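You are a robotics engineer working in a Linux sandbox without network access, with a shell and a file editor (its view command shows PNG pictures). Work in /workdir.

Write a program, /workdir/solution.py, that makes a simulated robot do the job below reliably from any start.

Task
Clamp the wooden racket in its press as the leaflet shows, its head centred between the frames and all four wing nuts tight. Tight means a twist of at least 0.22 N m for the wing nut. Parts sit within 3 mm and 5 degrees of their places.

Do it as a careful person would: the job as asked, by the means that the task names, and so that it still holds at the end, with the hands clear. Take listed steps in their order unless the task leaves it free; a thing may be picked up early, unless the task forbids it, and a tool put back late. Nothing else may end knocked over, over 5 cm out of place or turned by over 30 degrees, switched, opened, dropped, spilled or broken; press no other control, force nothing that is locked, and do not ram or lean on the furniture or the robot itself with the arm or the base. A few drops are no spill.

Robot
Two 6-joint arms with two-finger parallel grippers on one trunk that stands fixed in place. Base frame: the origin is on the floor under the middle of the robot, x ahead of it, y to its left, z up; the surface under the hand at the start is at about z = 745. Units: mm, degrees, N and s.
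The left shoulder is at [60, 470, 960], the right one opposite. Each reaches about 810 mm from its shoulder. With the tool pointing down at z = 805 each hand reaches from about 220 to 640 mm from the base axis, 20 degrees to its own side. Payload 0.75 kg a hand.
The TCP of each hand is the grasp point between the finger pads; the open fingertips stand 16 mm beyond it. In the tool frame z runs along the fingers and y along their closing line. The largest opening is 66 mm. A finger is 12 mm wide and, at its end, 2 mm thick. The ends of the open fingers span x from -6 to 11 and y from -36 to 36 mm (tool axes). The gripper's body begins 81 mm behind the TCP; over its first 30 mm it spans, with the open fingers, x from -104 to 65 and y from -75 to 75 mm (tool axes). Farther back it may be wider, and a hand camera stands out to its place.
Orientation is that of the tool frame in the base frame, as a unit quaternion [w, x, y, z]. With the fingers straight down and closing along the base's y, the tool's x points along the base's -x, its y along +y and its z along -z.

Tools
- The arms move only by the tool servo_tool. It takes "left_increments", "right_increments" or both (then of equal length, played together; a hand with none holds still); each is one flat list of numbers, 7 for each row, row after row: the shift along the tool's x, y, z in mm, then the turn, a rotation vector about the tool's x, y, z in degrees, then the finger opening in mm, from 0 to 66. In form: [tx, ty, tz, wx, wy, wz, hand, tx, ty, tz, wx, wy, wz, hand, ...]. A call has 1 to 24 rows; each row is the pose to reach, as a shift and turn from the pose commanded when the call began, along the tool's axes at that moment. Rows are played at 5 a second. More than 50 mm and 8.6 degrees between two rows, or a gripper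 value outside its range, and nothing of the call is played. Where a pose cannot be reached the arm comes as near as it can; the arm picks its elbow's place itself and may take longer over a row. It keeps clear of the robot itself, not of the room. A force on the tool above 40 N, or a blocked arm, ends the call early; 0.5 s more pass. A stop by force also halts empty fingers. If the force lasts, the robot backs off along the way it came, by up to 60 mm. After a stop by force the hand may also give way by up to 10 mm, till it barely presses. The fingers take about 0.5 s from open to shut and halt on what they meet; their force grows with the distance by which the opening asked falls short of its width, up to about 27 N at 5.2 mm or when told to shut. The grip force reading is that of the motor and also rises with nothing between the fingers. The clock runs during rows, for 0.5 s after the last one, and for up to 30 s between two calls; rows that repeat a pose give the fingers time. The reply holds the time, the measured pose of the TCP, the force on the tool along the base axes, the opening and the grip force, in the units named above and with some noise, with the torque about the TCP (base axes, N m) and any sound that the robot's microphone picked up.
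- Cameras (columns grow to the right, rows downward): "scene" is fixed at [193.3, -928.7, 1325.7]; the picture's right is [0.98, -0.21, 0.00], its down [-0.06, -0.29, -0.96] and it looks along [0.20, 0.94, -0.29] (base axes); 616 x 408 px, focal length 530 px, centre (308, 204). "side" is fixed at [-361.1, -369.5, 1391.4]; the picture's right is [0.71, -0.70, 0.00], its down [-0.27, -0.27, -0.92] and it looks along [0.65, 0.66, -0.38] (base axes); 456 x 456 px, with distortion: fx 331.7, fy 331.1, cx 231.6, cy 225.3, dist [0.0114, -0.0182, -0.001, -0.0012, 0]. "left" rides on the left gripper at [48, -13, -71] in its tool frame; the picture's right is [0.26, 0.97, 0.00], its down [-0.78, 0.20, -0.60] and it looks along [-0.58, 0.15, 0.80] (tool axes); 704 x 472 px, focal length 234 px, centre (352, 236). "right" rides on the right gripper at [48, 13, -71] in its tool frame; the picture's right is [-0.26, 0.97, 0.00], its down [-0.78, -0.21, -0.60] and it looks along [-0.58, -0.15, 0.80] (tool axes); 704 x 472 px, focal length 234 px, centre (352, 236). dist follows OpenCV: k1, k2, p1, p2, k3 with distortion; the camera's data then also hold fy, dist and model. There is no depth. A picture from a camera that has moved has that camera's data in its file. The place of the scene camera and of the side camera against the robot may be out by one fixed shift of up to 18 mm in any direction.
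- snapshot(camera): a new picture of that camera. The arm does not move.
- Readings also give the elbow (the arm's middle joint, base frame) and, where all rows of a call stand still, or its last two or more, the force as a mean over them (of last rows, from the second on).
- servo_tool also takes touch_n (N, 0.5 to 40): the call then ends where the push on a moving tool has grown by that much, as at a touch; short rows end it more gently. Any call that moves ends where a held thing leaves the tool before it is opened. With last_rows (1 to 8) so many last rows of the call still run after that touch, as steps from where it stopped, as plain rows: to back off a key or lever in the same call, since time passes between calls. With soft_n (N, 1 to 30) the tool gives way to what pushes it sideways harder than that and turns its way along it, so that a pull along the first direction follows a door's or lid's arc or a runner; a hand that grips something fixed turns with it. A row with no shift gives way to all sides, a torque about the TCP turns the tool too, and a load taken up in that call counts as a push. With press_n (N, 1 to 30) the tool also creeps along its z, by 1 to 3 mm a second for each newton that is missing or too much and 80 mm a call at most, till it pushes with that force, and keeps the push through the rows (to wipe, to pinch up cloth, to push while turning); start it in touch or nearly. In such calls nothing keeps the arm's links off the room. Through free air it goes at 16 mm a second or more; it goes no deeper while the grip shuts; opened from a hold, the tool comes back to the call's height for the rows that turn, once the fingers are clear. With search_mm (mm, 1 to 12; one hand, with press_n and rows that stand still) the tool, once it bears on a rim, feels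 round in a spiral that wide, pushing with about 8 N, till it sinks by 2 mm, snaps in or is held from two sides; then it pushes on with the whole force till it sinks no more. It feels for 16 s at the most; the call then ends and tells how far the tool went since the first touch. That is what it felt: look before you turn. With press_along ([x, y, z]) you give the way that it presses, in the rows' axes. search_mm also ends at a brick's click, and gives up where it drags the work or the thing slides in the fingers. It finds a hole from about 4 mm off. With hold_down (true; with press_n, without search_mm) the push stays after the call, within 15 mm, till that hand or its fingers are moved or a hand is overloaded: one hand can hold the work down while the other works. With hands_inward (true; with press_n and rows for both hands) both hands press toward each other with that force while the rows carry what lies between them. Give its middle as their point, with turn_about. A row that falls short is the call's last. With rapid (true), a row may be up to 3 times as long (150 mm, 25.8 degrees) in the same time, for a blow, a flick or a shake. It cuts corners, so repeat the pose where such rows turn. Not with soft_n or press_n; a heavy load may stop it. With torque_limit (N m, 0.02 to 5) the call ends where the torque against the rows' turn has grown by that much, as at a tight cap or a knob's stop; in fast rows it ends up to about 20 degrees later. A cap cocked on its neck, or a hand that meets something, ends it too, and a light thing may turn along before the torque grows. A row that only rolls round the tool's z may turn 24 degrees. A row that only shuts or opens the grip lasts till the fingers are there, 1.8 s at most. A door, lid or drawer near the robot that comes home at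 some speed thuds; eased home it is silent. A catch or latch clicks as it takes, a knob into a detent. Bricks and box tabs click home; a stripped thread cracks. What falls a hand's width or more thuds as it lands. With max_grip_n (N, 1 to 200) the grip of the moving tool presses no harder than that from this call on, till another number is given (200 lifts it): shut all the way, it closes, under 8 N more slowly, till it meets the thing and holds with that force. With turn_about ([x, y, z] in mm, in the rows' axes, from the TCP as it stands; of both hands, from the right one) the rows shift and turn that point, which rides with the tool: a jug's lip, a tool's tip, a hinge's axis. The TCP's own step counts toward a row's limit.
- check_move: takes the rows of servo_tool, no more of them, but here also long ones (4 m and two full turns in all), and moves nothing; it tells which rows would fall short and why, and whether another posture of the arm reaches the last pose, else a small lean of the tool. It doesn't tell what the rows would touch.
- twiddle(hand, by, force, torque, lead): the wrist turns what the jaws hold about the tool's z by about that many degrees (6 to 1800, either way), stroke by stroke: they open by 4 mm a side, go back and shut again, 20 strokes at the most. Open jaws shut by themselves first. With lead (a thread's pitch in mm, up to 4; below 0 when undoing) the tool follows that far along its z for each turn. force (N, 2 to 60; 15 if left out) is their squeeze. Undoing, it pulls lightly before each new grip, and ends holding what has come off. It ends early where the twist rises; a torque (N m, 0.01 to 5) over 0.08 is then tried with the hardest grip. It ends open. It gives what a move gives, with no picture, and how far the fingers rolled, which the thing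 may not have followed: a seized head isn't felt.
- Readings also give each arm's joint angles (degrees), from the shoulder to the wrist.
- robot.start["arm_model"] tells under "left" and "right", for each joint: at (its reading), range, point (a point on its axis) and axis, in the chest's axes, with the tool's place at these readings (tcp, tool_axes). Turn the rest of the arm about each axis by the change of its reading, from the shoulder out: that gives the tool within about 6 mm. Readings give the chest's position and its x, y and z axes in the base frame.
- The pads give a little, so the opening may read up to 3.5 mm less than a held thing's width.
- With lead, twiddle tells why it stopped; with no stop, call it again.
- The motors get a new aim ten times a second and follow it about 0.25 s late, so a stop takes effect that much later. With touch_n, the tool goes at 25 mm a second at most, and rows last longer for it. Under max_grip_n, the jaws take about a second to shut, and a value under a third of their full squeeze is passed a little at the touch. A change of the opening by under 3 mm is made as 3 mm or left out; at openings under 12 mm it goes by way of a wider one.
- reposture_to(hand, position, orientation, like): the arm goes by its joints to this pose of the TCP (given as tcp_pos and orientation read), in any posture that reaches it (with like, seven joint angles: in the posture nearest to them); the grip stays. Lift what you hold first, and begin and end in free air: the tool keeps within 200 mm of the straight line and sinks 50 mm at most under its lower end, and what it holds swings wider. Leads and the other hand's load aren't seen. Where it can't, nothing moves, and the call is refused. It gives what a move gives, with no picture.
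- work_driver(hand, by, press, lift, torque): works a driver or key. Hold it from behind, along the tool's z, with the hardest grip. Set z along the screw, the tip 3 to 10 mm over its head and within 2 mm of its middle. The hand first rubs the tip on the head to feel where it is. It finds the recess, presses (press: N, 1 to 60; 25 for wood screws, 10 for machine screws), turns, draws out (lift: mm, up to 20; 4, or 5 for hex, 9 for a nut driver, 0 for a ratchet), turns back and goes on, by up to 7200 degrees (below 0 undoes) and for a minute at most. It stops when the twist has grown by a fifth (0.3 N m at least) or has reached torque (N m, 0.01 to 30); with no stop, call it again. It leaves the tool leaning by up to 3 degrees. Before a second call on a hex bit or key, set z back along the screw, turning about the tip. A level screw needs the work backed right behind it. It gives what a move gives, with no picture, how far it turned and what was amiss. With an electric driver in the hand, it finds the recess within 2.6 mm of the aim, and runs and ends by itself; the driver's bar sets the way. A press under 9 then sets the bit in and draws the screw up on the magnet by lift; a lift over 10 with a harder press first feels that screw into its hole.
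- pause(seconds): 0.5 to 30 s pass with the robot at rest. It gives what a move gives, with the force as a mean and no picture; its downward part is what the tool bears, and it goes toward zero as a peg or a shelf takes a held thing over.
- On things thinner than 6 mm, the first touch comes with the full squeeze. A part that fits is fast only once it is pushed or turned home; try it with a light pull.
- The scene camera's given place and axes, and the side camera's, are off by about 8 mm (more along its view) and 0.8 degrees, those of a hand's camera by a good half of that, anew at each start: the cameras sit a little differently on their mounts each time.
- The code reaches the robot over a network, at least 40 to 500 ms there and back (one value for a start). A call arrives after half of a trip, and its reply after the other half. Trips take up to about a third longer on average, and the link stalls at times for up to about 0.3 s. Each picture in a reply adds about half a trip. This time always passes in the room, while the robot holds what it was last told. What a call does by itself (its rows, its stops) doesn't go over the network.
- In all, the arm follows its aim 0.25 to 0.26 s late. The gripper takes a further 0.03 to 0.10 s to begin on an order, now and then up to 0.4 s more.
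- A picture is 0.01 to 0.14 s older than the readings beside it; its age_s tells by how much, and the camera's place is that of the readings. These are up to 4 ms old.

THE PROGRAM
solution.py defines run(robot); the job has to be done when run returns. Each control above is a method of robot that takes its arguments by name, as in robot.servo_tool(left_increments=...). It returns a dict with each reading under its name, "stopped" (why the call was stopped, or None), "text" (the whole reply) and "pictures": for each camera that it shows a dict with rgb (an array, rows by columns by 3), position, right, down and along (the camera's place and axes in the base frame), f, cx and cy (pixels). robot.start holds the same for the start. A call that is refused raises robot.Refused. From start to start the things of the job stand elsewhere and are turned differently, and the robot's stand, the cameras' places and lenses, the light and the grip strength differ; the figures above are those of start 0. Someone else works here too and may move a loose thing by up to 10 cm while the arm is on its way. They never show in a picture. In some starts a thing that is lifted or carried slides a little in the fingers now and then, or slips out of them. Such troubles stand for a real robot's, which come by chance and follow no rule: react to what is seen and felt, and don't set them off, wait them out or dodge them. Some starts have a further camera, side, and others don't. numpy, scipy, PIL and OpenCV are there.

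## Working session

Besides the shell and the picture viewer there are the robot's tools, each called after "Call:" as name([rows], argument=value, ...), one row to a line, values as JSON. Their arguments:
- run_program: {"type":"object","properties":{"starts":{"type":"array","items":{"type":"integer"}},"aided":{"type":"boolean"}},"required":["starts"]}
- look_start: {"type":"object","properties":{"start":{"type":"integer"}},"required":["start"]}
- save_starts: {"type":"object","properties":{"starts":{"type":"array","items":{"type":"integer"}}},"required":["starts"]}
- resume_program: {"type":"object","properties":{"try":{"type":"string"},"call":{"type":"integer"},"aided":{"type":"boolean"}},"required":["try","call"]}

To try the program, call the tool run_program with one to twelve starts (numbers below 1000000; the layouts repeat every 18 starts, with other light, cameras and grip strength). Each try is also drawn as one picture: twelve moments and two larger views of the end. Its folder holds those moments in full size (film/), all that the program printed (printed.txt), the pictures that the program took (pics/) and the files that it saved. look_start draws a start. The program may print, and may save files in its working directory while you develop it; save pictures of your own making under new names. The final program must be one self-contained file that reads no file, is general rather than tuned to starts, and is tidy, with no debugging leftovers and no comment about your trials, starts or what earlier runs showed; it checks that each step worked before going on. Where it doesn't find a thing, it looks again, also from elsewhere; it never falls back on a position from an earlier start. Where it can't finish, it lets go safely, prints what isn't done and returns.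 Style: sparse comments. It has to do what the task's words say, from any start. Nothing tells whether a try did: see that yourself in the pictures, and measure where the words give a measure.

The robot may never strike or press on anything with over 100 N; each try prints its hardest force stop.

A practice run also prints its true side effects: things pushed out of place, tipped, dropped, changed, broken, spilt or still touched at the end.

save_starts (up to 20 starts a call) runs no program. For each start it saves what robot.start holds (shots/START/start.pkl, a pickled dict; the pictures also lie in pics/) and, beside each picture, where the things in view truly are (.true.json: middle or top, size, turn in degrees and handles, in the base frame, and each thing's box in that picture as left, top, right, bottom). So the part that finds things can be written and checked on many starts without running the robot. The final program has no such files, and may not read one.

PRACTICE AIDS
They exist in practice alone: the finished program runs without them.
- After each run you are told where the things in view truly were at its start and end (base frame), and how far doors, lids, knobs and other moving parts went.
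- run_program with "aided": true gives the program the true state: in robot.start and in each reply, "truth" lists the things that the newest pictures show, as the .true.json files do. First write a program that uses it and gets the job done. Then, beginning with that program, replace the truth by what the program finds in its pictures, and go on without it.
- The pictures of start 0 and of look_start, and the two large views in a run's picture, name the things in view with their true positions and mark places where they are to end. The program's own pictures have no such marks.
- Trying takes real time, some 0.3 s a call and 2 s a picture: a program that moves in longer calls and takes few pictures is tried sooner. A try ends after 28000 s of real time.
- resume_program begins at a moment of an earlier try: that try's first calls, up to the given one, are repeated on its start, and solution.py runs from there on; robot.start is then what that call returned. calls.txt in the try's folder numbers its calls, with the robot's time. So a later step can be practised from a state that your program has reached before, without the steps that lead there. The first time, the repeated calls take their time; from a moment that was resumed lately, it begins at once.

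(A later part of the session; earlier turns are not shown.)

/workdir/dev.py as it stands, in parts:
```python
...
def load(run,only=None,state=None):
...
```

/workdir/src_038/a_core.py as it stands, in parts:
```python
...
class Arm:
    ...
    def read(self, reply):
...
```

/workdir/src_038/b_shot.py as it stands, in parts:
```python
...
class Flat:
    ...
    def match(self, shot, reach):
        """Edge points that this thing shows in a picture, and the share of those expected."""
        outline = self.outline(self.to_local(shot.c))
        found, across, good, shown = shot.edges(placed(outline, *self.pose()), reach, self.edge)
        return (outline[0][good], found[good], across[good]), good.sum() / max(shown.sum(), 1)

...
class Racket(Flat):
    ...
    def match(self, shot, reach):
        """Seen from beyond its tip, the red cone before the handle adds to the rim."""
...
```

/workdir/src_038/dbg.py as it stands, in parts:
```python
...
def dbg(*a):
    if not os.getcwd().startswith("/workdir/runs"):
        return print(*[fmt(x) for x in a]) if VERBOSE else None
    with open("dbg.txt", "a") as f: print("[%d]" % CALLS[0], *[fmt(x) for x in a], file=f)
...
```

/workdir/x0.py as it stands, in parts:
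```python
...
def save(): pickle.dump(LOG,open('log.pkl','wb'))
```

View /workdir/v/a.png

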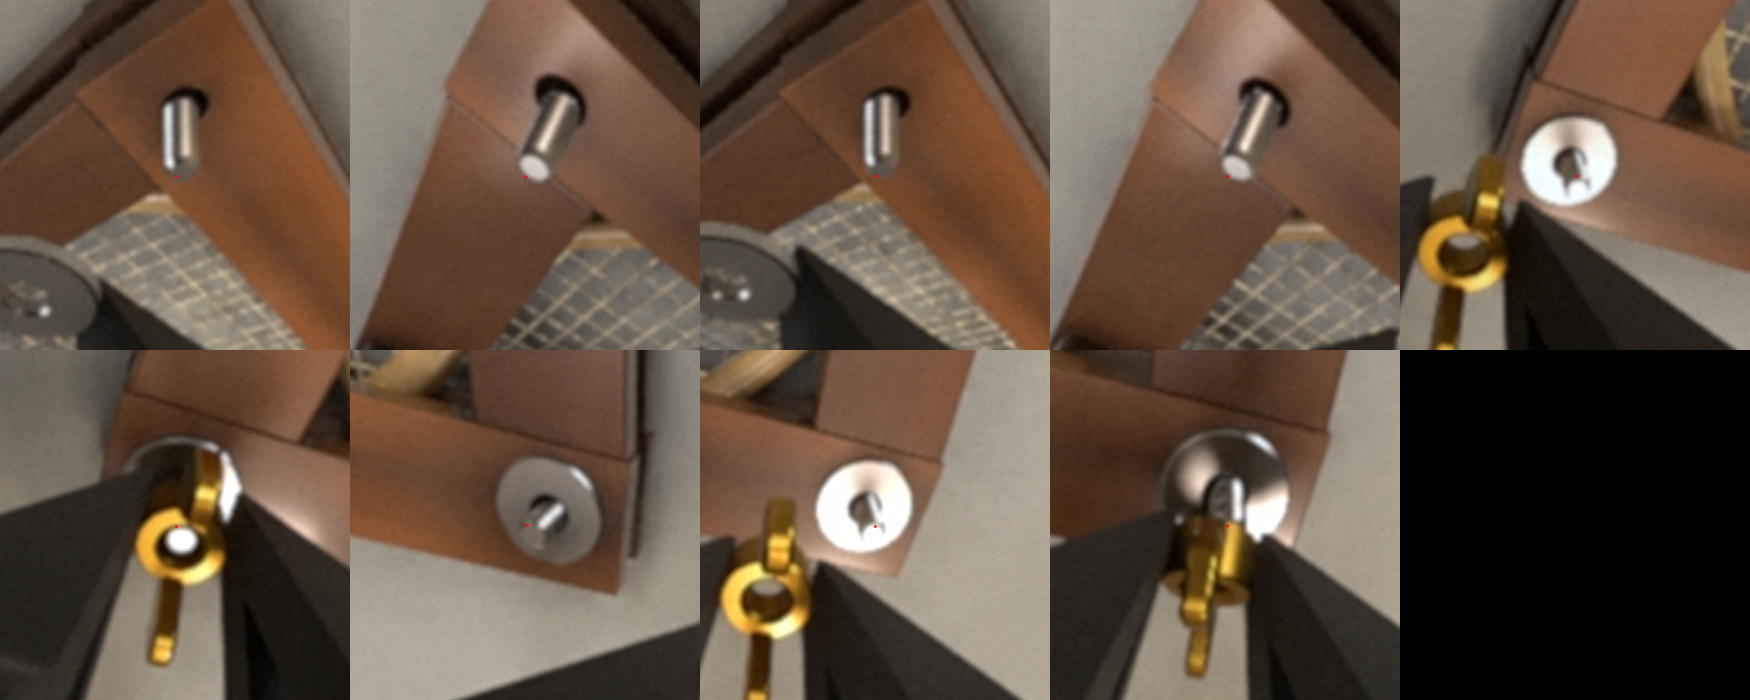

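```bash
cd /workdir && cat > an24.py <<'E'
from dev import *
run='038_start39'
job,shots=load(run,only=[1102,1100])
for e in job.log:
    if 1099<=e['n']<=1107 and e['kind']!='shot':
        print({k:(np.round(v,1) if isinstance(v,np.ndarray) and v.size<8 else v) for k,v in e.items() if k not in('R','d','rows','text') and not (isinstance(v,np.ndarray) and v.size>=8)})
s=shots[1102]
Image.fromarray(s.raw).resize((1056,708)).save('v/a.png')
E
python3 an24.py; cat src/dbg.py; sed -n 1,101p src/d_survey.py
```

```text
{'kind': 'call', 'n': 1099, 'side': 'left', 'cmd': array([ -5. ,  13.1, 119.1,  20.8,  53.1,  44.5]), 'q': array([ -4.4,  13.2, 120. ,  20.3,  52.9,  44.8]), 'p': array([384.6, 436.7, 841.5]), 'reply': {'stopped': None, 'clock': 2439.2, 'left_tcp_pos': [393.6, 440.5, 841.1], 'left_orientation': [-0.096, -0.513, 0.846, -0.108], 'left_force': [-3.0, 0.4, 1.3], 'left_ft_torque': [-0.01, 0.1, -0.07], 'left_opening': 44.9, 'left_grasp_force': 0.0, 'left_joint angles': [-4.4, 13.3, 0.0, 120.0, 20.3, 53.0, 44.7], 'left_elbow': [186.0, 480.0, 1238.0], "left joints allow a turn about the tool's z of": [220.0, -130.0]}}
{'kind': 'call', 'n': 1100, 'side': 'left', 'cmd': array([ -5.6,  13.9, 119. ,  21.7,  53. ,  49.7]), 'q': array([ -5. ,  14.1, 119.7,  21.2,  52.9,  49.9]), 'p': array([386.3, 437.5, 838.5]), 'reply': {'stopped': None, 'clock': 2440.7, 'left_tcp_pos': [395.3, 441.5, 838.0], 'left_orientation': [-0.106, -0.558, 0.816, -0.107], 'left_force': [-2.9, -0.5, 1.0], 'left_ft_torque': [-0.03, 0.09, -0.1], 'left_opening': 44.9, 'left_grasp_force': 0.0, 'left_joint angles': [-5.0, 14.1, 0.0, 119.8, 21.2, 52.8, 49.8], 'left_elbow': [190.1, 481.0, 1236.1], "left joints allow a turn about the tool's z of": [220.0, -120.0]}}
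{'kind': 'call', 'n': 1101, 'side': 'left', 'cmd': array([ -5.6,  19. , 120.6,  23.4,  47.2,  46.7]), 'q': array([ -5. ,  19.4, 120.7,  22.9,  47.1,  47.3]), 'p': array([386.6, 437.7, 802.7]), 'reply': {'stopped': None, 'clock': 2442.9, 'left_tcp_pos': [396.0, 442.4, 802.3], 'left_orientation': [-0.106, -0.561, 0.815, -0.105], 'left_force': [-1.3, -0.7, 2.0], 'left_ft_torque': [0.01, 0.01, 0.02], 'left_opening': 44.9, 'left_grasp_force': 0.1, 'left_joint angles': [-5.0, 19.4, 0.0, 120.6, 22.9, 47.2, 47.2], 'left_elbow': [215.0, 484.0, 1223.1], "left joints allow a turn about the tool's z of": [220.0, -120.0]}, 'way': array([-1.,  1.,  1.,  1., -1., -1.]), 'surprise': array([-0.1,  0.2, -0.3,  0.4,  0.2, -0.2]), 'miss': array([-1. ,  0.3,  0.2,  0.3, -0.1, -0.2])}
{'kind': 'call', 'n': 1103, 'side': 'left', 'cmd': array([ -5.7,  22. , 121. ,  24.7,  44.2,  44.9]), 'q': array([ -5.2,  22. , 120.6,  24.1,  44.6,  45.2]), 'p': array([388.2, 438.2, 786.5]), 'reply': {'stopped': None, 'clock': 2450.6, 'left_tcp_pos': [397.8, 443.4, 786.2], 'left_orientation': [-0.105, -0.559, 0.816, -0.107], 'left_force': [-2.5, 1.5, 12.9], 'left_ft_torque': [-0.24, -0.05, -0.09], 'left_opening': 44.6, 'left_grasp_force': 0.2, 'left_joint angles': [-5.3, 22.1, 0.0, 120.8, 24.2, 44.5, 45.0], 'left_elbow': [227.0, 485.1, 1216.1], "left joints allow a turn about the tool's z of": [220.0, -130.0]}, 'way': array([-1.,  1.,  1.,  1., -1., -1.]), 'surprise': array([ 0.1,  0.6,  0.2,  0.4, -0.5,  0.1]), 'miss': array([ 1.3,  0.9,  4. ,  0.1, -0.4, -0.5])}
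{'kind': 'call', 'n': 1104, 'side': 'left', 'cmd': array([ -5.3,  22.9, 121. ,  25. ,  43.4,  44.4]), 'q': array([ -5.4,  22.2, 120.8,  24.9,  44.1,  43.7]), 'p': array([389. , 438.3, 785.2]), 'reply': {'stopped': None, 'clock': 2452.7, 'left_tcp_pos': [398.5, 443.6, 784.9], 'left_orientation': [-0.103, -0.554, 0.818, -0.112], 'left_force': [-6.6, 3.7, 23.2], 'left_ft_torque': [-0.38, -0.18, -0.12], 'left_opening': 43.9, 'left_grasp_force': 0.1, 'left_joint angles': [-5.5, 22.2, 0.0, 120.8, 24.9, 44.1, 43.6], 'left_elbow': [228.2, 485.8, 1215.1], "left joints allow a turn about the tool's z of": [220.0, -130.0]}, 'way': array([ 1.,  1.,  1.,  1., -1., -1.]), 'surprise': array([ 0.3,  1.2,  0.1, -0.2, -0.7,  1.2]), 'miss': array([ 2.1,  0.6,  7.7, -0.3, -1. , -0.9])}
{'kind': 'call', 'n': 1105, 'side': 'left', 'cmd': array([ -5.4,  24.7, 121.1,  25.8,  41.6,  44.3]), 'q': array([ -5.7,  22.1, 120.9,  25.5,  43.8,  42.5]), 'p': array([390.2, 438.5, 785.9]), 'reply': {'stopped': 'stopped in row 6 (left hand): the force on the tool passed its limit at 42 N (the readings are from after the stop); the commanded pose is now the measured one', 'clock': 2454.8, 'left_tcp_pos': [399.6, 444.0, 785.7], 'left_orientation': [-0.1, -0.551, 0.82, -0.117], 'left_force': [-1.5, 0.6, 6.4], 'left_ft_torque': [-0.15, -0.06, -0.06], 'left_opening': 44.6, 'left_grasp_force': 0.0, 'left_joint angles': [-5.7, 22.1, 0.0, 121.0, 25.5, 43.8, 42.5], 'left_elbow': [227.1, 487.0, 1216.0], "left joints allow a turn about the tool's z of": [210.0, -130.0]}}
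{'kind': 'call', 'n': 1106, 'side': 'left', 'cmd': array([ -5.8,  12.5, 119.3,  22.7,  52.2,  47.2]), 'q': array([ -5.4,  14.9, 119.6,  22.6,  51.9,  47.7]), 'p': array([390. , 437.3, 834.7]), 'reply': {'stopped': None, 'clock': 2456.9, 'left_tcp_pos': [398.9, 441.6, 834.2], 'left_orientation': [-0.104, -0.554, 0.818, -0.117], 'left_force': [-0.6, -0.2, -2.7], 'left_ft_torque': [0.0, -0.09, 0.08], 'left_opening': 44.6, 'left_grasp_force': 0.1, 'left_joint angles': [-5.4, 14.9, 0.0, 119.6, 22.6, 51.9, 47.6], 'left_elbow': [193.9, 483.1, 1235.0], "left joints allow a turn about the tool's z of": [220.0, -120.0]}, 'way': array([ 1., -1., -1., -1.,  1.,  1.]), 'surprise': array([-0.2, -0.6,  0.1, -0. ,  0.2, -0.5]), 'miss': array([-0.3, -1.3, -3.4,  0. ,  0.5,  0.3])}
{'kind': 'call', 'n': 1107, 'side': 'left', 'cmd': array([ 13.9,   8.5, 123.3,   0.1,  42.6,  60.4]), 'q': array([ 14.1,  10.3, 123.1,   0.1,  42.9,  60.5]), 'p': array([383.8, 388.5, 837.2]), 'reply': {'stopped': None, 'clock': 2459.7, 'left_tcp_pos': [393.0, 386.4, 839.2], 'left_orientation': [0.026, -0.395, 0.918, -0.02], 'left_force': [3.4, -0.1, -1.4], 'left_ft_torque': [0.03, 0.03, 0.02], 'left_opening': 47.9, 'left_grasp_force': 0.0, 'left_joint angles': [14.0, 10.2, 0.0, 123.1, 0.2, 42.9, 60.4], 'left_elbow': [169.0, 443.0, 1244.9], "left joints allow a turn about the tool's z of": [230.0, -110.0]}, 'way': array([ 1., -1.,  1., -1., -1.,  1.]), 'surprise': array([ 0.1,  0. ,  0.1, -0.1, -0.1,  0. ]), 'miss': array([ 0.3,  0. ,  0.4, -0.1,  0. ,  0.1])}


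import pickle, os, time, traceback
np.set_printoptions(precision=2, suppress=True, linewidth=220)
LOG = []
VERBOSE = True
CALLS = [0]
def fmt(a):
    if isinstance(a, (float, np.floating)): return "%.2f" % a
    if isinstance(a, (list, tuple)): return "(" + " ".join(fmt(b) for b in a) + ")"
    return str(a)
def dbg(*a):
    if not os.getcwd().startswith("/workdir/runs"):
        return print(*[fmt(x) for x in a]) if VERBOSE else None
    with open("dbg.txt", "a") as f: print("[%d]" % CALLS[0], *[fmt(x) for x in a], file=f)
def dbg_call(arm, batch, before):
    LOG.append(dict(kind="call", n=CALLS[0], side=arm.side, cmd=batch[-1], q=arm.q, p=arm.p, R=arm.R, rows=len(batch), lag=arm.lag.copy(),
                    reply={k: v for k, v in arm.reply.items() if k not in ("pictures", "text") and (k.startswith(arm.side) or k in ("clock", "stopped"))}))
def dbg_learn(arm, way, surprise):
    full = np.zeros(6); full[way != 0] = surprise
    LOG[-1].update(way=way, surprise=full, miss=-arm.chain.jacobian(arm.q) @ full)
def dbg_shot(shot):
    shot.n = CALLS[0]
    LOG.append(dict(kind="shot", n=CALLS[0], side=shot.arm.side, d={k: v for k, v in shot.__dict__.items() if k not in ("arm", "rgb", "clear")},
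                    errors=shot.arm.errors.copy(), cast=shot.arm.cast, mounts=list(shot.arm.mounts)))
TRUTH = {}
def dbg_rel(b):
    f = b.frame; R = rot(Z * f.place[2]); out = ["REL", f.place, "racket", (b.racket.place - f.place) @ R]
    if f.covered: out += ["top", (b.top.place - f.place) @ R]
    if "wooden racket" in TRUTH and "studded press frame" in TRUTH:
        c = lambda n: flat(TRUTH[n]["centre"]) - flat(TRUTH["studded press frame"]["centre"])
        out += ["TRUE", ((c("wooden racket") + rot(Z * b.racket.place[2]) @ Y * 204.7) @ R)[:2]]
        if f.covered and "top press frame" in TRUTH: out += [(c("top press frame") @ R)[:2]]
    dbg(*out)
def dbg_save():
    pickle.dump(LOG, open("log.pkl", "wb"))
class Counting:
    def __init__(self, robot): self.robot, self.start, self.Refused = robot, robot.start, robot.Refused
    def __getattr__(self, name):
        def call(**k):
            CALLS[0] += 1
            r = getattr(self.robot, name)(**k)
            for t in r.get("truth") or []: TRUTH[t["name"]] = t
            for line in r["text"].split("\n"):
                if not line.startswith(("left", "right", "clock", "chest", "taken")): dbg("TEXT", name, line[:300])
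            return r
        return call
def checkpoint(job, name=""):
    robot = job.robot
    job.robot = job.left.robot = job.right.robot = None
    for arm in (job.left, job.right): arm.reply = {k: v for k, v in arm.reply.items() if k != "pictures"}
    import io
    class P(pickle.Pickler):
        def persistent_id(self, o):
            if isinstance(o, type) and o.__module__ == Arm.__module__: return o.__name__
    with open("state_%d.pkl" % CALLS[0], "wb") as f: P(f).dump(job)
    job.robot = job.left.robot = job.right.robot = robot
    dbg("CHECKPOINT", name, "clock", max(job.left.reply["clock"], job.right.reply["clock"]), "cpu", time.process_time())
def restore(robot, path):
    class U(pickle.Unpickler):
        def persistent_load(self, name): return globals()[name]
    job = U(open(path, "rb")).load()
    job.robot = job.left.robot = job.right.robot = robot
    CALLS[0] = int(path.split("_")[-1][:-4])
    return job
RESUME, STOP = None, None
def dbg_resume(job, robot):
    job.done = 0
    return restore(robot, RESUME) if RESUME else job


SAFE = 860.0
CARRY = 838.0
DROP = 9.0
STACK = 30.7
SEAT = STACK + Washer.height
CLEAR = 48.0
TIGHT = 0.33
LEANS = (-42, -36, -30, -24, -16, -8, 0, 8, 18, 30, 38, 46)


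def outward(arm, p):
    return bearing(p - arm.shoulder)


def travel(arm, p, R, height=SAFE, step=36.0):
    """Up, across and down."""
    p = np.asarray(p, float)
    if norm(flat(p - arm.p)) > 40 or norm(vec(R @ arm.R.T)) > 25:
        if arm.p[2] < height - 8:
            above = flat(arm.p) + Z * height
            arm.go(above, arm.leaned(above, arm.R), step, hold=0)
        if p[2] < height - 8:
            above = flat(p) + Z * height
            arm.go(above, arm.leaned(above, R), step, hold=0)
    arm.go(p, R, step)


def park(arm):
    side = np.sign(arm.shoulder[1])
    travel(arm, [330, side * 400, 980], downward(0))


def view(arm, target, yaw, distance, lean=0.0, roll=0.0):
    """Takes a picture with the target clear of the fingers; None if the arm cannot get there."""
    eye = np.array([48, -13 * np.sign(arm.shoulder[1]), -71])
    axis = np.cross(unit(flat(target - arm.shoulder)), Z)
    for extra in range(0, 45, 5):
        R = rot(axis * extra) @ downward(yaw, lean) @ rot(X * roll)
        p = target - R @ (eye + distance * unit([-0.27, -eye[1] / 200, 1]))
        if p[0] > 215 and p[2] > TABLE + 55 and arm.joints(p, R) is not None:
            travel(arm, p, R)
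            return arm.look()
    return None


def sight(arm, thing, shot, yaws):
    """Places a thing from one picture of a calibrated arm; tells whether it shows there."""
    known = thing.place
    for place in thing.candidates([shot], yaws):
        thing.place = place
        if thing.track([shot], (14, 8, 4, 3), (15, 15, 5)) and thing.confirmed(shot):
            return True
    thing.place = known
    return False


def teach(arm, thing, first, place):
    """Calibrates an arm on views of a thing; gives the views if they agree."""
    thing.place = place
    arm.correct(np.zeros(24))
    middle = thing.pose()[0]
    ahead = outward(arm, middle)
    shots = [first]
    for yaw, distance, lean, roll, opening in ((0, 290, 0, 0, 66), (70, 270, -8, 8, 66), (35, 230, 10, -12, 44),
                                               (-35, 300, 14, 10, 30), (-75, 260, -6, -8, 66), (0, 220, -10, 0, 66)):
        arm.grip = opening
        shot = view(arm, middle, ahead + yaw, distance, lean, roll)
        shots += [shot] if shot else []
    views = [(shot, thing) for shot in shots]
    calibrate(arm, [], shots, (16, 9, 5))
    for count in range(1, len(views) + 1):
        calibrate(arm, views[:count], shots[:4], (22, 12, 6) if count < 4 else (10, 5))
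    scores = calibrate(arm, views, shots)
    dbg("teach", arm.side, thing.place, arm.errors, np.array(scores))  #dbg
    agree = len(views) > 4 and np.median(scores[:len(views)]) > 0.7 and np.median(scores[len(views):]) > 0.7
    return views if agree and thing.confirmed(shots[1]) else None


def acquaint(arm, thing, spots, yaws):
    """Looks over the table from one spot after another, and calibrates the arm on the thing once it shows."""
    for x, y, yaw in spots:
        arm.grip = WIDE
        arm.correct(np.zeros(24))
        travel(arm, [x, y, 1000], downward(yaw))
        shot = arm.look()
        for place in thing.candidates([shot], yaws):
            thing.place = place
            views = thing.confirmed(shot) and teach(arm, thing, shot, place)
            if views:
                return views
    raise Trouble(f"the {thing.name} was not found")


def tie(arm, seen, place):
    """Shifts and turns an arm's coordinates so that what it saw at `seen` lies at `place`."""
    turn, errors = rot(Z * (place[2] - seen[2])), arm.errors.copy()
    errors[18:20] += (flat(place - arm.shoulder) - turn @ flat(seen - arm.shoulder))[:2]
    errors[21:24] = vec(turn @ rot(errors[21:24]))
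    arm.correct(errors)
```

View /workdir/v/a.png

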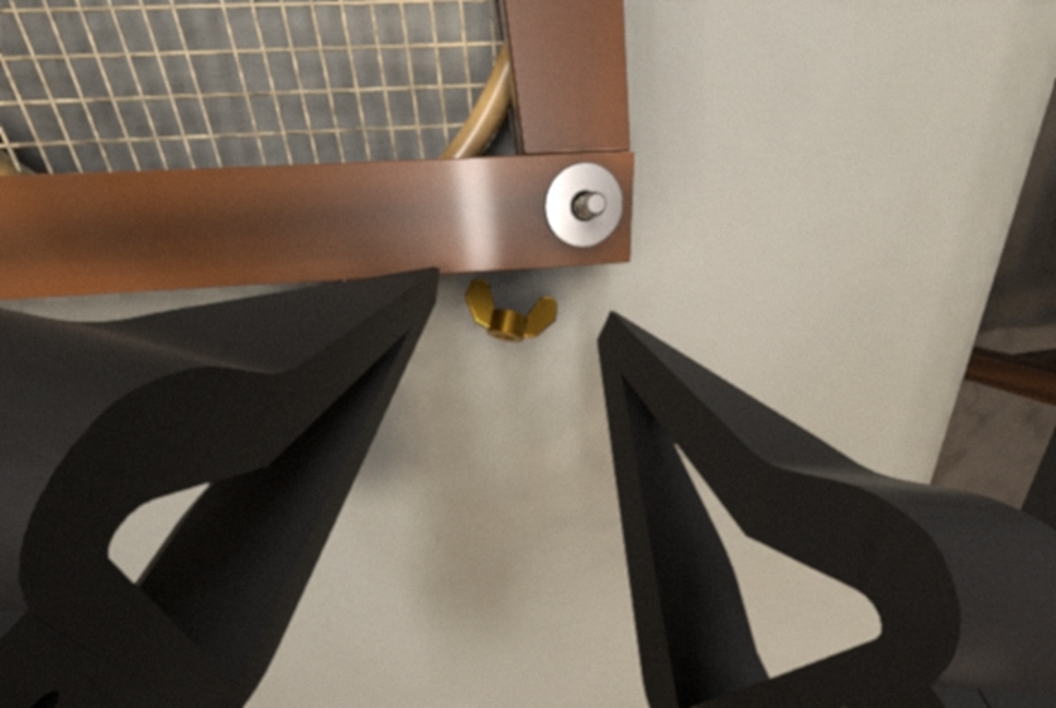

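```bash
cd /workdir && cat > an25.py <<'E'
import re,glob,numpy as np
np.set_printoptions(precision=2,suppress=True,linewidth=200)
num=lambda s:[float(x) for x in re.findall(r'-?\d+\.?\d*(?:e-?\d+)?',s)]
rows={'spacer':[],'washer':[],'wing nut':[]}
for f in sorted(glob.glob('runs/036*/dbg.txt')+glob.glob('runs/038*/dbg.txt')):
    L=open(f).read().split('\n'); last=None; sc=[]
    for i,l in enumerate(L):
        m=re.match(r'\[(\d+)\] (.*)',l)
        if not m: continue
        t=m[2]
        if t.startswith('sighted'):
            last=(num(t),[num(L[i-k].split(']',1)[1])[-1] for k in (2,1)]); first=True
        m2=re.match(r'onto (spacer|washer|wing nut) (\d) (\S+) (.*)',t)
        if m2 and first:
            first=False
            v=num(m2[4]); rows[m2[1]].append((f.split('/')[1][:3]+'_'+f.split('/')[1][9:],int(m[1]),int(m2[2]),last[0],last[1],v))
for k,r in rows.items():
    print(k,len(r),'fail first',sum(x[5][5]>-3.6 for x in r))
    A=np.array([x[3]+x[4]+x[5] for x in r])
    print(' pct z',np.percentile(A[:,2],[0,2,50,98,100]),'misfit',np.percentile(A[:,3],[50,90,95,98,100]),'minscore',np.percentile(A[:,4:6].min(1),[0,2,5,10,50]))
    ok=A[:,11]<-3.6
    print(' sunk ok',np.percentile(A[ok,11],[0,50,90,95,100]),'lat x',np.percentile(A[ok,9],[0,5,50,95,100]),'lat y',np.percentile(A[ok,10],[0,5,50,95,100]))
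    for x,a in zip(r,A):
        if a[11]>-5 or a[3]>3 or abs(a[2])>4.5 or a[4:6].min()<0.33: print('  ',x[0],x[1],x[2],a[:4],a[4:6],a[6:9],a[9:])
E
python3 an25.py
```

```text
spacer 113 fail first 18
 pct z [-3.26 -2.84 -0.66  0.41  0.74] misfit [0.16 0.93 1.62 2.21 5.67] minscore [0.25 0.27 0.32 0.35 0.46]
 sunk ok [-9.72 -6.62 -5.48 -4.93 -3.86] lat x [-1.66 -1.12  0.1   1.29  1.69] lat y [-0.76 -0.65 -0.07  0.49  0.83]
   036_0 70 0 [ 0.22 -0.35 -0.49  0.15] [0.38 0.44] [-0.01 -0.41  3.28] [ 0.72 -0.39 -4.82]
   036_0 198 3 [-0.22  0.42  0.74  0.16] [0.59 0.27] [0.19 0.16 3.67] [ 0.58 -0.03 -6.76]
   036_10 196 2 [-0.78  0.59 -0.43  0.35] [0.54 0.63] [0.15 0.29 3.86] [3.95 0.81 0.51]
   036_10 260 3 [ 2.95 -3.46 -1.09  0.23] [0.25 0.47] [-0.38  0.1   2.03] [-0.03 -0.67 -9.06]
   036_10 315 3 [ 2.37 -2.63 -1.23  0.28] [0.27 0.52] [ 0.74 -1.05  1.34] [-0.68  0.57 -4.21]
   036_10 368 3 [ 2.47 -2.47 -0.78  0.22] [0.39 0.46] [-1.29  1.11  4.13] [-1.42  1.4  -1.21]
   036_10 377 3 [ 2.57 -2.55 -0.62  0.17] [0.52 0.47] [-0.13 -0.11  4.22] [-0.16  0.1  -4.89]
   036_10 424 3 [ 2.01 -1.47 -0.08  0.  ] [0.3  0.55] [ 0.14 -0.33  2.51] [ 0.48 -0.09 -7.  ]
   036_10 475 3 [ 1.47 -1.05 -0.62  0.08] [0.31 0.5 ] [-0.03 -0.04  4.86] [ 0.37 -0.52 -6.84]
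   036_12 80 0 [ 0.63  0.63 -1.56  0.45] [0.47 0.46] [1.51 0.66 5.47] [4.67 0.58 1.21]
   036_13 125 1 [-0.02  1.44 -0.72  0.08] [0.61 0.27] [0.38 0.1  3.41] [-0.16 -0.09 -6.6 ]
   036_13 221 3 [ 0.87 -0.23 -1.01  5.67] [0.54 0.44] [-0.16 -0.46  2.86] [-0.6  -0.41 -6.28]
   036_16 184 2 [ 0.38  0.62 -0.45  0.04] [0.52 0.59] [0.16 0.43 3.13] [2.67 0.34 1.35]
   036_3 92 0 [-1.04  1.71 -2.94  1.56] [0.42 0.49] [0.35 0.09 3.81] [1.33 0.29 0.55]
   036_3 192 1 [ 1.91  0.74 -2.54  1.17] [0.63 0.39] [0.16 0.04 3.04] [ 1.48  0.13 -3.86]
   036_3 247 2 [-0.25 -0.9  -1.29  0.39] [0.45 0.54] [-0.53  0.25  1.84] [4.18 0.09 1.99]
   036_3 256 2 [ 3.69 -3.91 -1.05  1.07] [0.56 0.61] [0.48 0.16 4.94] [2.98 0.12 1.84]
   036_5 70 0 [ 0.08  0.04 -0.67  0.1 ] [0.45 0.46] [0.38 0.21 2.61] [1.98 0.22 0.63]
   036_7 70 0 [ 0.53  0.03 -1.58  0.35] [0.47 0.45] [ 0.39 -0.34  2.87] [ 1.61 -0.46 -0.41]
   036_7 79 0 [ 1.   -0.11 -1.05  0.18] [0.47 0.47] [ 0.29 -0.2   2.92] [ 1.28  0.26 -4.48]
   038_19 139 1 [-0.37  0.52 -0.4   0.06] [0.63 0.32] [ 0.22 -0.41  3.45] [-0.2   0.32 -6.1 ]
   038_19 186 2 [-0.25  0.77 -0.51  0.1 ] [0.68 0.59] [ 0.31 -0.14  3.93] [ 1.89  0.4  -1.17]
   038_21 117 0 [ 0.56  0.92 -1.09  0.47] [0.62 0.64] [ 0.12 -0.06  2.84] [ 3.1  -0.12 -1.04]
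   038_21 134 0 [ 1.83  0.69 -0.58  0.15] [0.69 0.65] [ 0.33 -0.26  3.74] [ 1.66 -0.03 -1.93]
   038_21 252 2 [ 0.51 -0.78 -0.07  0.  ] [0.65 0.54] [0.31 0.   4.08] [ 3.31 -0.04  1.12]
   038_32 127 1 [-1.23  0.58 -1.14  2.27] [0.61 0.32] [ 0.22 -0.36  3.73] [ 0.27  0.56 -6.35]
   038_37 259 3 [-1.5   1.2  -1.2   0.71] [0.61 0.62] [0.75 0.74 4.81] [ 0.18  0.34 -0.65]
   038_39 206 2 [ 0.21 -0.84 -1.03  0.14] [0.4  0.51] [ 0.15 -0.11  2.69] [2.63 0.07 1.47]
   038_39 215 2 [ 2.78 -2.52 -0.46  0.03] [0.42 0.45] [0.17 0.2  4.7 ] [1.48 0.02 0.4 ]
   038_46 200 2 [ 0.87 -0.18 -0.75  0.15] [0.57 0.56] [ 0.49 -0.14  3.1 ] [ 2.27 -0.47  0.27]
   038_46 213 2 [ 1.21 -0.94 -1.21  2.04] [0.59 0.62] [-0.33  0.14  3.18] [2.29 0.59 0.81]
   038_46 280 3 [ 0.86 -1.23 -0.53  0.81] [0.6  0.58] [-0.04  0.37  3.08] [ 0.44 -0.01 -4.94]
washer 93 fail first 10
 pct z [-6.82 -6.22 -1.28  0.2   0.52] misfit [0.28 0.97 1.26 5.3  6.11] minscore [0.27 0.28 0.31 0.37 0.54]
 sunk ok [-8.71 -6.68 -5.92 -5.56 -3.94] lat x [-0.96 -0.83  0.15  1.19  3.1 ] lat y [-1.11 -0.66 -0.04  0.53  1.68]
   036_0 460 3 [-1.5   0.65 -0.21  0.03] [0.62 0.32] [-0.06  0.26  2.52] [ 0.18  0.24 -6.2 ]
   036_13 478 3 [ 0.25 -0.27 -0.53  0.09] [0.73 0.29] [0.25 0.34 2.24] [ 1.26  0.01 -6.7 ]
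   036_4 417 2 [ 0.16 -0.51 -1.42  0.42] [0.67 0.57] [ 0.41 -0.23  4.36] [ 1.25 -0.05  0.16]
   036_4 434 2 [ 0.5  -0.64 -0.89  0.12] [0.64 0.55] [0.41 1.11 2.94] [ 1.11  0.23 -0.56]
   036_9 465 3 [-0.61  0.07 -0.74  0.09] [0.63 0.4 ] [0.87 0.23 3.79] [ 0.82  0.54 -2.53]
   036_9 474 3 [-0.44  0.05 -1.25  0.23] [0.68 0.39] [ 0.04 -0.26  3.09] [ 0.89  0.1  -3.21]
   038_21 517 0 [ 0.99 -0.17 -2.12  0.56] [0.67 0.62] [ 0.   -0.24  3.33] [ 2.52 -0.03 -2.78]
   038_29 390 2 [-0.02 -0.69  0.15  0.19] [0.65 0.66] [-0.41  0.25  2.77] [ 2.57 -0.02 -1.88]
   038_39 456 0 [ 0.89  0.39 -2.75  0.97] [0.68 0.5 ] [ 0.3  -0.42  4.32] [ 2.12 -0.04 -1.  ]
   038_39 473 0 [ 1.08  0.24 -1.92  0.48] [0.69 0.48] [1.11 0.14 4.63] [ 2.02  0.1  -2.41]
   038_39 532 1 [ 4.24 -1.78 -6.18  5.24] [0.54 0.27] [0.18 0.28 4.11] [ 2.47  1.5  -3.94]
   038_39 587 1 [ 4.37 -2.25 -6.82  6.11] [0.57 0.28] [ 0.51 -0.21  4.03] [ 3.1   1.15 -5.91]
   038_39 646 1 [ 4.44 -2.23 -6.46  5.64] [0.52 0.27] [-0.29  0.47  3.99] [ 2.53  1.68 -4.5 ]
   038_39 705 1 [-1.22  1.64 -0.9   1.15] [0.55 0.29] [0.01 0.8  3.19] [ 0.96 -1.11 -6.97]
   038_39 758 2 [ 0.73  1.15 -2.03  0.62] [0.63 0.58] [ 0.68 -0.05  3.61] [3.28 0.17 0.47]
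   038_39 775 2 [ 0.78  1.07 -1.83  0.44] [0.66 0.57] [ 0.77 -0.91  3.67] [2.58 0.21 0.54]
wing nut 105 fail first 27
 pct z [-2.61 -2.38 -0.85  0.62  2.5 ] misfit [0.28 0.76 1.08 1.22 1.47] minscore [0.45 0.57 0.62 0.65 0.74]
 sunk ok [-7.66 -6.24 -5.33 -4.59 -4.18] lat x [-1.76 -1.6  -0.43  0.55  2.96] lat y [-0.92 -0.62  0.08  0.96  1.29]
   036_0 697 2 [-2.35  3.01 -0.64  0.13] [0.82 0.77] [0.02 0.13 4.09] [-1.14  0.53 -4.51]
   036_12 559 0 [ 0.36 -0.49 -0.79  0.14] [0.83 0.79] [-0.07 -0.33  3.9 ] [-0.03 -1.76 -1.33]
   036_13 627 1 [-2.35  1.84 -2.39  1.35] [0.77 0.72] [-0.25 -0.11  2.43] [-1.6  -0.17 -4.32]
   036_13 726 2 [-1.91  0.93 -1.66  0.43] [0.81 0.78] [-0.48  0.1   3.3 ] [-0.56  0.38 -4.6 ]
   036_16 726 1 [-1.85  0.85 -2.04  0.65] [0.71 0.76] [-0.2  -0.19  2.66] [ 0.06 -1.72 -3.54]
   036_16 735 1 [-1.83  0.94 -2.09  0.63] [0.76 0.74] [ 0.1  -0.52  2.86] [ 0.11 -1.21 -3.07]
   036_16 835 2 [-2.34  0.19 -0.52  0.08] [0.81 0.79] [0.21 0.41 3.19] [-0.35 -0.52 -0.6 ]
   036_16 844 2 [-2.1   0.4  -1.2   0.47] [0.79 0.8 ] [-0.15 -0.17  3.76] [-0.92  0.08 -0.25]
   036_17 911 3 [-2.34  5.36 -0.9   1.09] [0.62 0.77] [ 0.43 -0.31  4.08] [ 0.42 -1.31 -1.09]
   036_17 924 3 [-2.48  5.46 -1.14  0.6 ] [0.77 0.64] [0.52 0.29 3.18] [-0.2  -0.41 -2.01]
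   036_2 752 2 [-1.89  2.   -0.37  0.08] [0.76 0.76] [-0.24 -0.53  3.16] [-0.36 -0.89 -0.94]
   036_4 750 2 [-0.88 -0.18 -0.68  0.14] [0.81 0.88] [-0.19  0.05  3.45] [-0.44 -0.16 -1.15]
   036_5 736 3 [-0.94  3.99 -0.29  0.07] [0.73 0.81] [ 0.15 -0.46  2.51] [-0.18 -0.62 -1.19]
   036_5 745 3 [-0.92  4.07 -0.7   0.07] [0.82 0.76] [-0.07 -0.21  3.01] [-0.04 -0.44 -1.26]
   036_5 758 3 [-0.54  4.06 -0.95  0.25] [0.79 0.73] [-0.39 -0.35  3.88] [-0.44 -0.39 -1.  ]
   036_9 716 2 [-2.13 -0.14 -0.23  0.27] [0.79 0.78] [-0.38  0.02  4.27] [-0.28 -0.48 -1.84]
   038_19 920 3 [-2.59  5.78 -0.96  0.34] [0.65 0.65] [0.07 0.16 3.43] [-1.15 -0.31 -1.55]
   038_19 929 3 [-2.59  5.56 -0.72  0.24] [0.65 0.67] [-0.03 -0.14  3.55] [-0.74 -0.69 -1.65]
   038_19 946 3 [-2.47  5.56 -1.    0.53] [0.66 0.68] [ 0.07 -0.21  3.36] [-0.66 -0.09 -2.31]
   038_21 960 2 [-2.67  1.04 -0.3   0.51] [0.78 0.76] [-0.31 -0.48  3.24] [-1.1  -0.08 -1.6 ]
   038_21 969 2 [-2.88  1.1   0.31  0.19] [0.78 0.79] [-0.59  0.05  4.08] [-0.98 -3.83 -0.07]
   038_24 666 3 [-2.04  4.23  0.32  0.75] [0.77 0.72] [ 0.54 -0.15  3.38] [-0.13 -0.18 -2.75]
   038_24 675 3 [-4.76  5.38  0.29  0.25] [0.73 0.73] [0.04 0.26 3.33] [ 0.22 -0.09 -3.  ]
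   038_24 690 3 [-7.6   5.46  2.5   1.02] [0.74 0.45] [ 0.04 -0.38  2.76] [ 0.18 -0.65 -3.58]
   038_25 631 1 [-0.17  1.67 -1.4   0.29] [0.72 0.77] [-0.   -0.42  3.73] [-0.02 -0.48 -2.69]
   038_25 648 1 [-3.56  1.38 -1.72  0.44] [0.78 0.68] [-0.5  -2.24  3.22] [-0.38 -2.98 -0.47]
   038_25 661 1 [-3.58  1.65 -1.97  0.59] [0.76 0.68] [-0.14 -0.04  3.37] [-0.45 -0.87 -1.74]
   038_28 756 0 [-0.18  0.22 -1.53  0.33] [0.81 0.79] [-0.37  0.26  3.65] [-0.2  -0.08 -4.18]
   038_28 940 2 [-1.89  2.61 -2.    0.57] [0.8 0.8] [-0.36  0.01  4.08] [-1.76  0.95 -4.91]
   038_28 1034 3 [-1.69  5.72 -0.43  0.07] [0.62 0.69] [ 0.06 -0.39  2.65] [-0.39 -0.63 -1.64]
   038_29 561 1 [ 0.75  1.26 -1.09  0.22] [0.77 0.73] [ 0.22 -0.49  3.52] [ 0.35 -0.04 -3.55]
   038_39 981 1 [ 0.61  3.14 -1.54  0.52] [0.76 0.74] [0.19 0.07 3.28] [ 2.96 -0.08 -4.44]
   038_46 856 2 [-2.23  0.56 -0.28  0.22] [0.81 0.76] [ 0.18 -0.02  2.32] [-0.45 -0.33 -1.7 ]
```

```bash
cd /workdir && sed -n 100,344p src/a_core.py
```

```text
            turn = turn @ rot(axis * angle)
            shift = points[-1] - turn @ point
        return np.array(axes), np.array(points), turn @ self.tcp + shift, turn @ self.tool

    def pose(self, q):
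        return self.links(q)[2:]

    def jacobian(self, q):
        axes, points, p, _ = self.links(q)
        return np.vstack([np.radians(np.cross(axes, p - points)).T, axes.T])

    def solve(self, p, R, q):
        """Joint angles for a pose, from the seed `q`; None if it is out of reach."""
        for _ in range(30):
            axes, points, at, turn = self.links(q)
            miss = np.r_[p - at, vec(R @ turn.T)]
            if norm(miss) < 0.01:
                return q
            jac = np.vstack([np.radians(np.cross(axes, at - points)).T, axes.T])
            step = np.linalg.solve(jac.T @ jac + 1e-3 * np.eye(6), jac.T @ miss)
            q = q + step * min(1.0, 25 / np.abs(step).max())
        return None

    def loads(self, q):
        """Rough gravity moment on each joint."""
        axes, points, p, R = self.links(q)
        masses = np.array([(points[1] + points[2]) / 2, (points[2] + points[4]) / 2, p - 110 * R[:, 2]])
        return np.array([np.cross(masses[first:] - point, -Z).sum(0) @ axis
                         for first, axis, point in zip((0, 0, 1, 2, 2, 2), axes, points)]) / 100


class Arm:
    """One arm in true coordinates. Its moves allow for its calibration, sag and joint friction.

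    `errors` holds joint offsets, joint give under load, the camera's shift and turn, the base's shift and turn.
    """
    FRICTION = np.array([0.13, 0.22, 0.2, 0.12, 0.18, 0.15])
    LOADED_FRICTION = np.array([0, 0.06, 0.035, 0, 0, 0])
    SLIGHT = np.array([0.025, 0.035, 0.04, 0.07, 0.07, 0.25])

    def __init__(self, robot, side):
        start = robot.start
        self.robot, self.side = robot, side
        self.chain = Chain(start["arm_model"][side], np.array(start["chest position"]), np.array(start["chest axes"]))
        self.reply = start
        self.correct(np.zeros(24))
        self.mounts = []
        self.cast = None
        self.grip = WIDE
        self.lag = np.r_[0, -0.11, -0.1, np.zeros(9), np.ones(6)]
        self.doubt = np.diag(np.r_[np.zeros(6), 0, 0.03, 0.06, 0.3, 0.3, 0, [0.05] * 6, [0.2] * 6] ** 2)
        self.resync()

    def correct(self, errors):
        self.errors = errors
        self.true = self.chain.moved(errors[18:21], rot(errors[21:24]))
        self.shoulder = self.true.points[1]
        self.read(self.reply)

    def read(self, reply):
        self.reply = reply
        w, x, y, z = self.reading("orientation")
        self.told = self.reading("tcp_pos"), Rotation.from_quat([x, y, z, w]).as_matrix()
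        rough = self.reading("joint angles")[Chain.USED]
        exact = self.chain.solve(*self.told, rough)
        self.q = exact if exact is not None and np.abs(exact - rough).max() < 1 else rough
        self.p, self.R = self.true.pose(self.q + self.bend(self.q))

    def reading(self, name):
        return np.array(self.reply[f"{self.side}_{name}"], float)

    @property
    def opening(self):
        return float(self.reading("opening"))

    @property
    def tip(self):
        return self.p + self.R @ [PAD_X, 0, TIP]

    def bend(self, q):
        return self.errors[:6] + self.errors[6:12] * self.chain.loads(q)

    def joints(self, p, R, seed=None):
        """True joint angles for a pose, or None if it is not comfortably within reach."""
        chain = self.true
        wrist = p - 200 * R[:, 2]
        if not 230 < norm(wrist - self.shoulder) < 601:
            return None
        if seed is None:
            seed = np.array([0.0, 35, 80, 0, 65, 0])
            seed[0] = chain.home[0] + wrap(bearing(wrist - self.shoulder)
                                           - bearing(chain.points[4] - self.shoulder)) * chain.axes[0][2]
            seed[5] = vec(chain.pose(seed)[1].T @ R)[2] * np.sign(chain.axes[5] @ chain.tool[:, 2])
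        q = chain.solve(p, R, seed)
        if q is None or (q < chain.low + 8).any() or (q > chain.high - 8).any() or q[4] < 12:
            return None
        return q

    def reaches(self, p, R, above=40, stretch=593):
        """Whether it can work at a pose, with room to come from above and to turn the wrist."""
        q = self.joints(p, R) if norm(p - 200 * R[:, 2] - self.shoulder) < stretch else None
        return q is not None and abs(q[5]) < 150 and q[4] > 20 and self.joints(p + Z * above, R, q) is not None

    def leaned(self, p, R, limit=36, step=4):
        """The given tool axes, leaned away from the shoulder as little as reach demands."""
        axis = np.cross(unit(flat(p - self.shoulder)), Z)
        options = (rot(axis * lean) @ R for lean in range(0, limit + 1, step))
        return next((option for option in options if self.joints(p, option) is not None), R)

    def play(self, commands, **options):
        """Sends rows of commanded joint angles, as increments of the tool's pose."""
        for first in range(0, len(commands), 24):
            before, origin = (self.q, self.command), self.chain.pose(self.command)
            batch = commands[first:first + 24]
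            rows = []
            for command in batch:
                p, R = self.chain.pose(command)
                rows += [*(p - origin[0]) @ origin[1], *vec(origin[1].T @ R), self.grip]
            try:
                self.read(self.robot.servo_tool(**{f"{self.side}_increments": [float(v) for v in rows]}, **options))
            except self.robot.Refused as refusal:
                raise Trouble(f"a move was refused ({refusal})")
            dbg_call(self, batch, before)  #dbg
            if self.reply["stopped"] or "press_n" in options or "soft_n" in options:
                self.resync()
                return self.reply["stopped"]
            self.command = batch[-1]
        return None

    def trailing(self, q, way):
        """How the terms of `lag` (sag, drift, friction) make each joint trail its command."""
        loads = self.chain.loads(q)
        return np.c_[np.diag(loads), np.eye(6), np.diag(way * (self.FRICTION + self.LOADED_FRICTION * np.abs(loads)))]

    def resync(self):
        """Where the robot has set the command itself, it is only known to be near the arm."""
        self.command, self.pivot = self.q + self.trailing(self.q, 0) @ self.lag, self.told[0]
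        self.doubt[:6], self.doubt[:, :6] = 0, 0
        self.doubt[:6, :6] = np.diag(np.array([2.5, 2.5, 4, 0.8, 0.6, 0.4]) ** 2)

    def follow(self, path, hold=1, free=True, **options):
        """Runs through true joint angles, leading each joint by its sag and friction."""
        commands, command, at, start, way = [], self.command, self.q, self.q, np.zeros(6)
        for true in path:
            q = true - self.bend(true)
            moving = np.abs(q - at) > self.SLIGHT
            way, at = np.where(moving, np.sign(q - at), way), np.where(moving, q, at)
            command = np.where(moving, q + self.trailing(q, way) @ self.lag, command)
            commands.append(command)
        stopped = self.play(commands + commands[-1:] * hold, **options)
        drift = np.r_[[0.12] * 3, [0.012] * 3, np.zeros(6), [0.012] * 6, [0.005] * 6]
        self.doubt += np.diag((drift * (1 + 0.08 * norm((self.q - start)[1:5]))) ** 2)
        if free and hold and not stopped and way.any():
            self.learn(way)
        return stopped

    def learn(self, way):
        """Kalman update of the commanded pose and of `lag` from how far the joints trail."""
        lever = np.eye(6)
        lever[:3, 3:] = np.radians(np.cross(np.eye(3), self.told[0] - self.pivot)).T
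        slip = np.linalg.solve(self.chain.jacobian(self.command), lever)
        trailing, moved = self.trailing(self.q, way), way != 0
        h = np.c_[-slip, trailing][moved]
        noise = np.array([0.12, 0.2, 0.3, 0.15, 0.25, 0.15])[moved]
        gain = self.doubt @ h.T @ np.linalg.inv(h @ self.doubt @ h.T + np.diag(noise ** 2))
        surprise = (self.command - self.q - trailing @ self.lag)[moved]
        dbg_learn(self, way, surprise)  #dbg
        change = gain @ surprise
        self.command, self.lag = self.command + slip @ change[:6], self.lag + change[6:]
        self.doubt = self.doubt - gain @ h @ self.doubt

    def line(self, p, R, step):
        """Joint angles along a straight line of the TCP; the wrist turns the way its joints allow."""
        here = self.q + self.bend(self.q)
        near = norm(vec(R @ self.R.T)) < 40
        goal = self.joints(p, R, here) if near else None
        goal = self.joints(p, self.leaned(p, R, 8, 1)) if goal is None else goal
        if goal is None:
            raise Trouble(f"the {self.side} hand cannot reach {np.round(p)}")
        turns = [self.true.pose(here + (goal - here) * t)[1] for t in np.linspace(0, 1, 9)]
        turn = max(norm(vec(a @ b.T)) for a, b in zip(turns, turns[1:])) * 8
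        count = int(np.ceil(max(norm(p - self.p) / step, turn / 6.5, 1e-3)))
        shares = np.arange(1, count + 1) / count
        shares = np.r_[shares[0] * 0.4, shares[:-1], 1 - shares[0] * np.array([0.3, 0.1, 0])]
        path = []
        for t in shares:
            between = here + (goal - here) * t
            q = self.true.solve(self.p + (p - self.p) * t, self.true.pose(between)[1], between)
            path.append(between if q is None else q)
        return path

    def move(self, p, R=None, step=36.0, **options):
        return self.follow(self.line(np.asarray(p, float), self.R if R is None else R, step), **options)

    def go(self, p, R=None, step=36.0, **options):
        stopped = self.move(p, R, step, **options)
        if stopped:
            raise Trouble(f"the {self.side} arm was stopped: {stopped}")

    def descend(self, p, R, within=1.0, height=1.3, tries=3, free=True):
        """Comes down to a pose, again from a little above while it misses."""
        for above in (11, 5, 5, 5, 5)[:tries]:
            self.go(p + Z * above, R)
            self.go(p, R, 4, free=free)
            if norm(flat(self.p - p)) < within and abs(self.p[2] - p[2]) < height:
                break

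    def alight(self, p, R):
        """Comes down near a pose until the fingertips bear lightly on what is below."""
        for _ in range(3):
            self.descend(p + 6 * Z, R, 1.0, 2.5)
            idle = self.reading("force")[2]
            for lower in (0, 1.2, 2.4):
                self.go(p - lower * Z, R, 3, free=False)
                push, short = self.reading("force")[2] - idle, self.p[2] - p[2] + lower
                dbg("alight", lower, short, push, idle)  #dbg
                if push + short > 2.5:
                    break
            if short < 2.5:
                return
            p = p + Z * (short - lower - 1)

    def roll(self, degrees, step=23.0, **options):
        """Turns the last joint alone, clockwise as the hand sees it."""
        way = np.r_[np.zeros(5), np.sign(self.chain.axes[5] @ self.chain.tool[:, 2])]
        angles = np.linspace(0, degrees, int(np.ceil(abs(degrees) / step)) + 1)[1:]
        return self.play([self.command + way * angle for angle in [*angles, degrees]], **options)

    def nudge(self, shift):
        self.play([self.command + np.linalg.solve(self.chain.jacobian(self.command), np.r_[shift, 0, 0, 0])] * 2)

    @property
    def twist(self):
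        """The torque that the hand exerts clockwise about its axis."""
        return -self.reading("ft_torque") @ self.told[1][:, 2]

    def fingers(self, opening, hold=1, **options):
        self.grip = float(opening)
        self.play([self.command] * (1 + hold), **options)
        return self.opening

    def look(self):
        shot = Shot(self, self.robot.snapshot(camera=self.side)["pictures"][self.side])
        dbg_shot(shot)  #dbg
        return shot
```

```bash
cd /workdir && cat > an26.py <<'E'
import re,glob,numpy as np,sys
np.set_printoptions(precision=1,suppress=True,linewidth=200)
num=lambda s:[float(x) for x in re.findall(r'-?\d+\.?\d*(?:e-?\d+)?',s)]
out={'spacer':[],'washer':[],'wing nut':[]}
for f in sorted(sum([glob.glob(f'runs/{r}*/dbg.txt') for r in sys.argv[1:]],[])):
    seq=[]
    for l in open(f):
        m=re.match(r'\[(\d+)\] onto (spacer|washer|wing nut) (\d) (\S+) (.*)',l)
        if m:
            v=num(m[5]); sh=complex(m[4]); ok=v[5]<-3.6
            seq.append('(%.1f,%.1f)%s'%(sh.real+v[0],sh.imag+v[1],'OK' if ok else '%.0f'%v[5]))
            if ok:
                if len(seq)>1: out[m[2]].append((f.split('/')[1][:3]+'_'+f.split('/')[1][9:],m[1],m[3],' '.join(seq)))
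                seq=[]
for k,r in out.items():
    print(k)
    for x in r: print('  ',*x)
E
python3 an26.py 036 038
```

```text
spacer
   036_10 213 2 (0.1,0.3)1 (-1.3,-0.1)OK
   036_10 377 3 (-1.3,1.1)-1 (-0.1,-0.1)OK
   036_12 89 0 (1.5,0.7)1 (-0.6,-0.1)OK
   036_16 201 2 (0.2,0.4)1 (-0.5,-0.1)OK
   036_3 103 0 (0.3,0.1)1 (-0.4,0.1)OK
   036_3 266 2 (-0.5,0.2)2 (0.5,0.2)2 (-1.4,-0.0)OK
   036_5 85 0 (0.4,0.2)1 (0.1,0.3)OK
   036_7 79 0 (0.4,-0.3)-0 (0.3,-0.2)OK
   038_19 195 2 (0.3,-0.1)-1 (-0.3,0.0)OK
   038_21 138 0 (0.1,-0.1)-1 (0.3,-0.3)-2 (-1.6,-0.2)OK
   038_21 269 2 (0.3,0.0)1 (0.4,0.7)OK
   038_37 270 3 (0.8,0.7)-1 (-0.4,0.4)OK
   038_39 223 2 (0.1,-0.1)1 (0.2,0.2)0 (-1.2,0.5)OK
   038_46 223 2 (0.5,-0.1)0 (-0.3,0.1)1 (-1.8,-0.4)OK
washer
   036_4 442 2 (0.4,-0.2)0 (0.4,1.1)-1 (-1.2,0.4)OK
   036_9 478 3 (0.9,0.2)-3 (0.0,-0.3)-3 (-1.2,-0.3)OK
   038_21 572 0 (0.0,-0.2)-3 (0.3,0.1)OK
   038_29 399 2 (-0.4,0.2)-2 (-0.3,-0.2)OK
   038_39 479 0 (0.3,-0.4)-1 (1.1,0.1)-2 (-1.0,-0.1)OK
   038_39 779 2 (0.7,-0.1)0 (0.8,-0.9)1 (-1.3,0.3)OK
wing nut
   036_12 570 0 (-0.1,-0.3)-1 (-0.3,0.0)OK
   036_16 739 1 (-0.2,-0.2)-4 (0.1,-0.5)-3 (-1.7,-0.4)OK
   036_16 850 2 (0.2,0.4)-1 (-0.1,-0.2)-0 (-1.0,-0.4)OK
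   036_17 928 3 (0.4,-0.3)-1 (0.5,0.3)-2 (-1.6,-0.3)OK
   036_2 769 2 (-0.2,-0.5)-1 (0.8,1.5)OK
   036_4 763 2 (-0.2,0.1)-1 (0.1,0.2)OK
   036_5 773 3 (0.1,-0.5)-1 (-0.1,-0.2)-1 (-1.6,0.4)-1 (-0.4,-0.3)-1 (1.2,-0.5)-1 (-0.0,1.0)OK
   036_9 729 2 (-0.4,0.0)-2 (0.3,-0.5)OK
   038_19 967 3 (0.1,0.2)-2 (-0.0,-0.1)-2 (-1.1,0.2)-3 (0.1,-0.2)-2 (1.4,-1.1)-1 (-0.3,1.3)OK
   038_21 996 2 (-0.3,-0.5)-2 (-0.6,0.1)-0 (-1.9,-1.6)-1 (0.1,0.4)OK
   038_24 694 3 (0.5,-0.1)-3 (0.0,0.3)-3 (-1.0,-0.1)-1 (0.0,-0.4)-4 (1.5,-0.1)OK
   038_25 676 1 (0.0,-0.4)-3 (-0.5,-2.2)-0 (-1.2,-0.5)-2 (-0.1,-0.0)-2 (1.5,-0.5)-1 (0.1,1.8)OK
   038_28 1043 3 (0.1,-0.4)-2 (0.1,0.3)OK
   038_29 570 1 (0.2,-0.5)-4 (0.3,0.2)OK
   038_46 873 2 (0.2,-0.0)-2 (-0.2,0.7)OK
```

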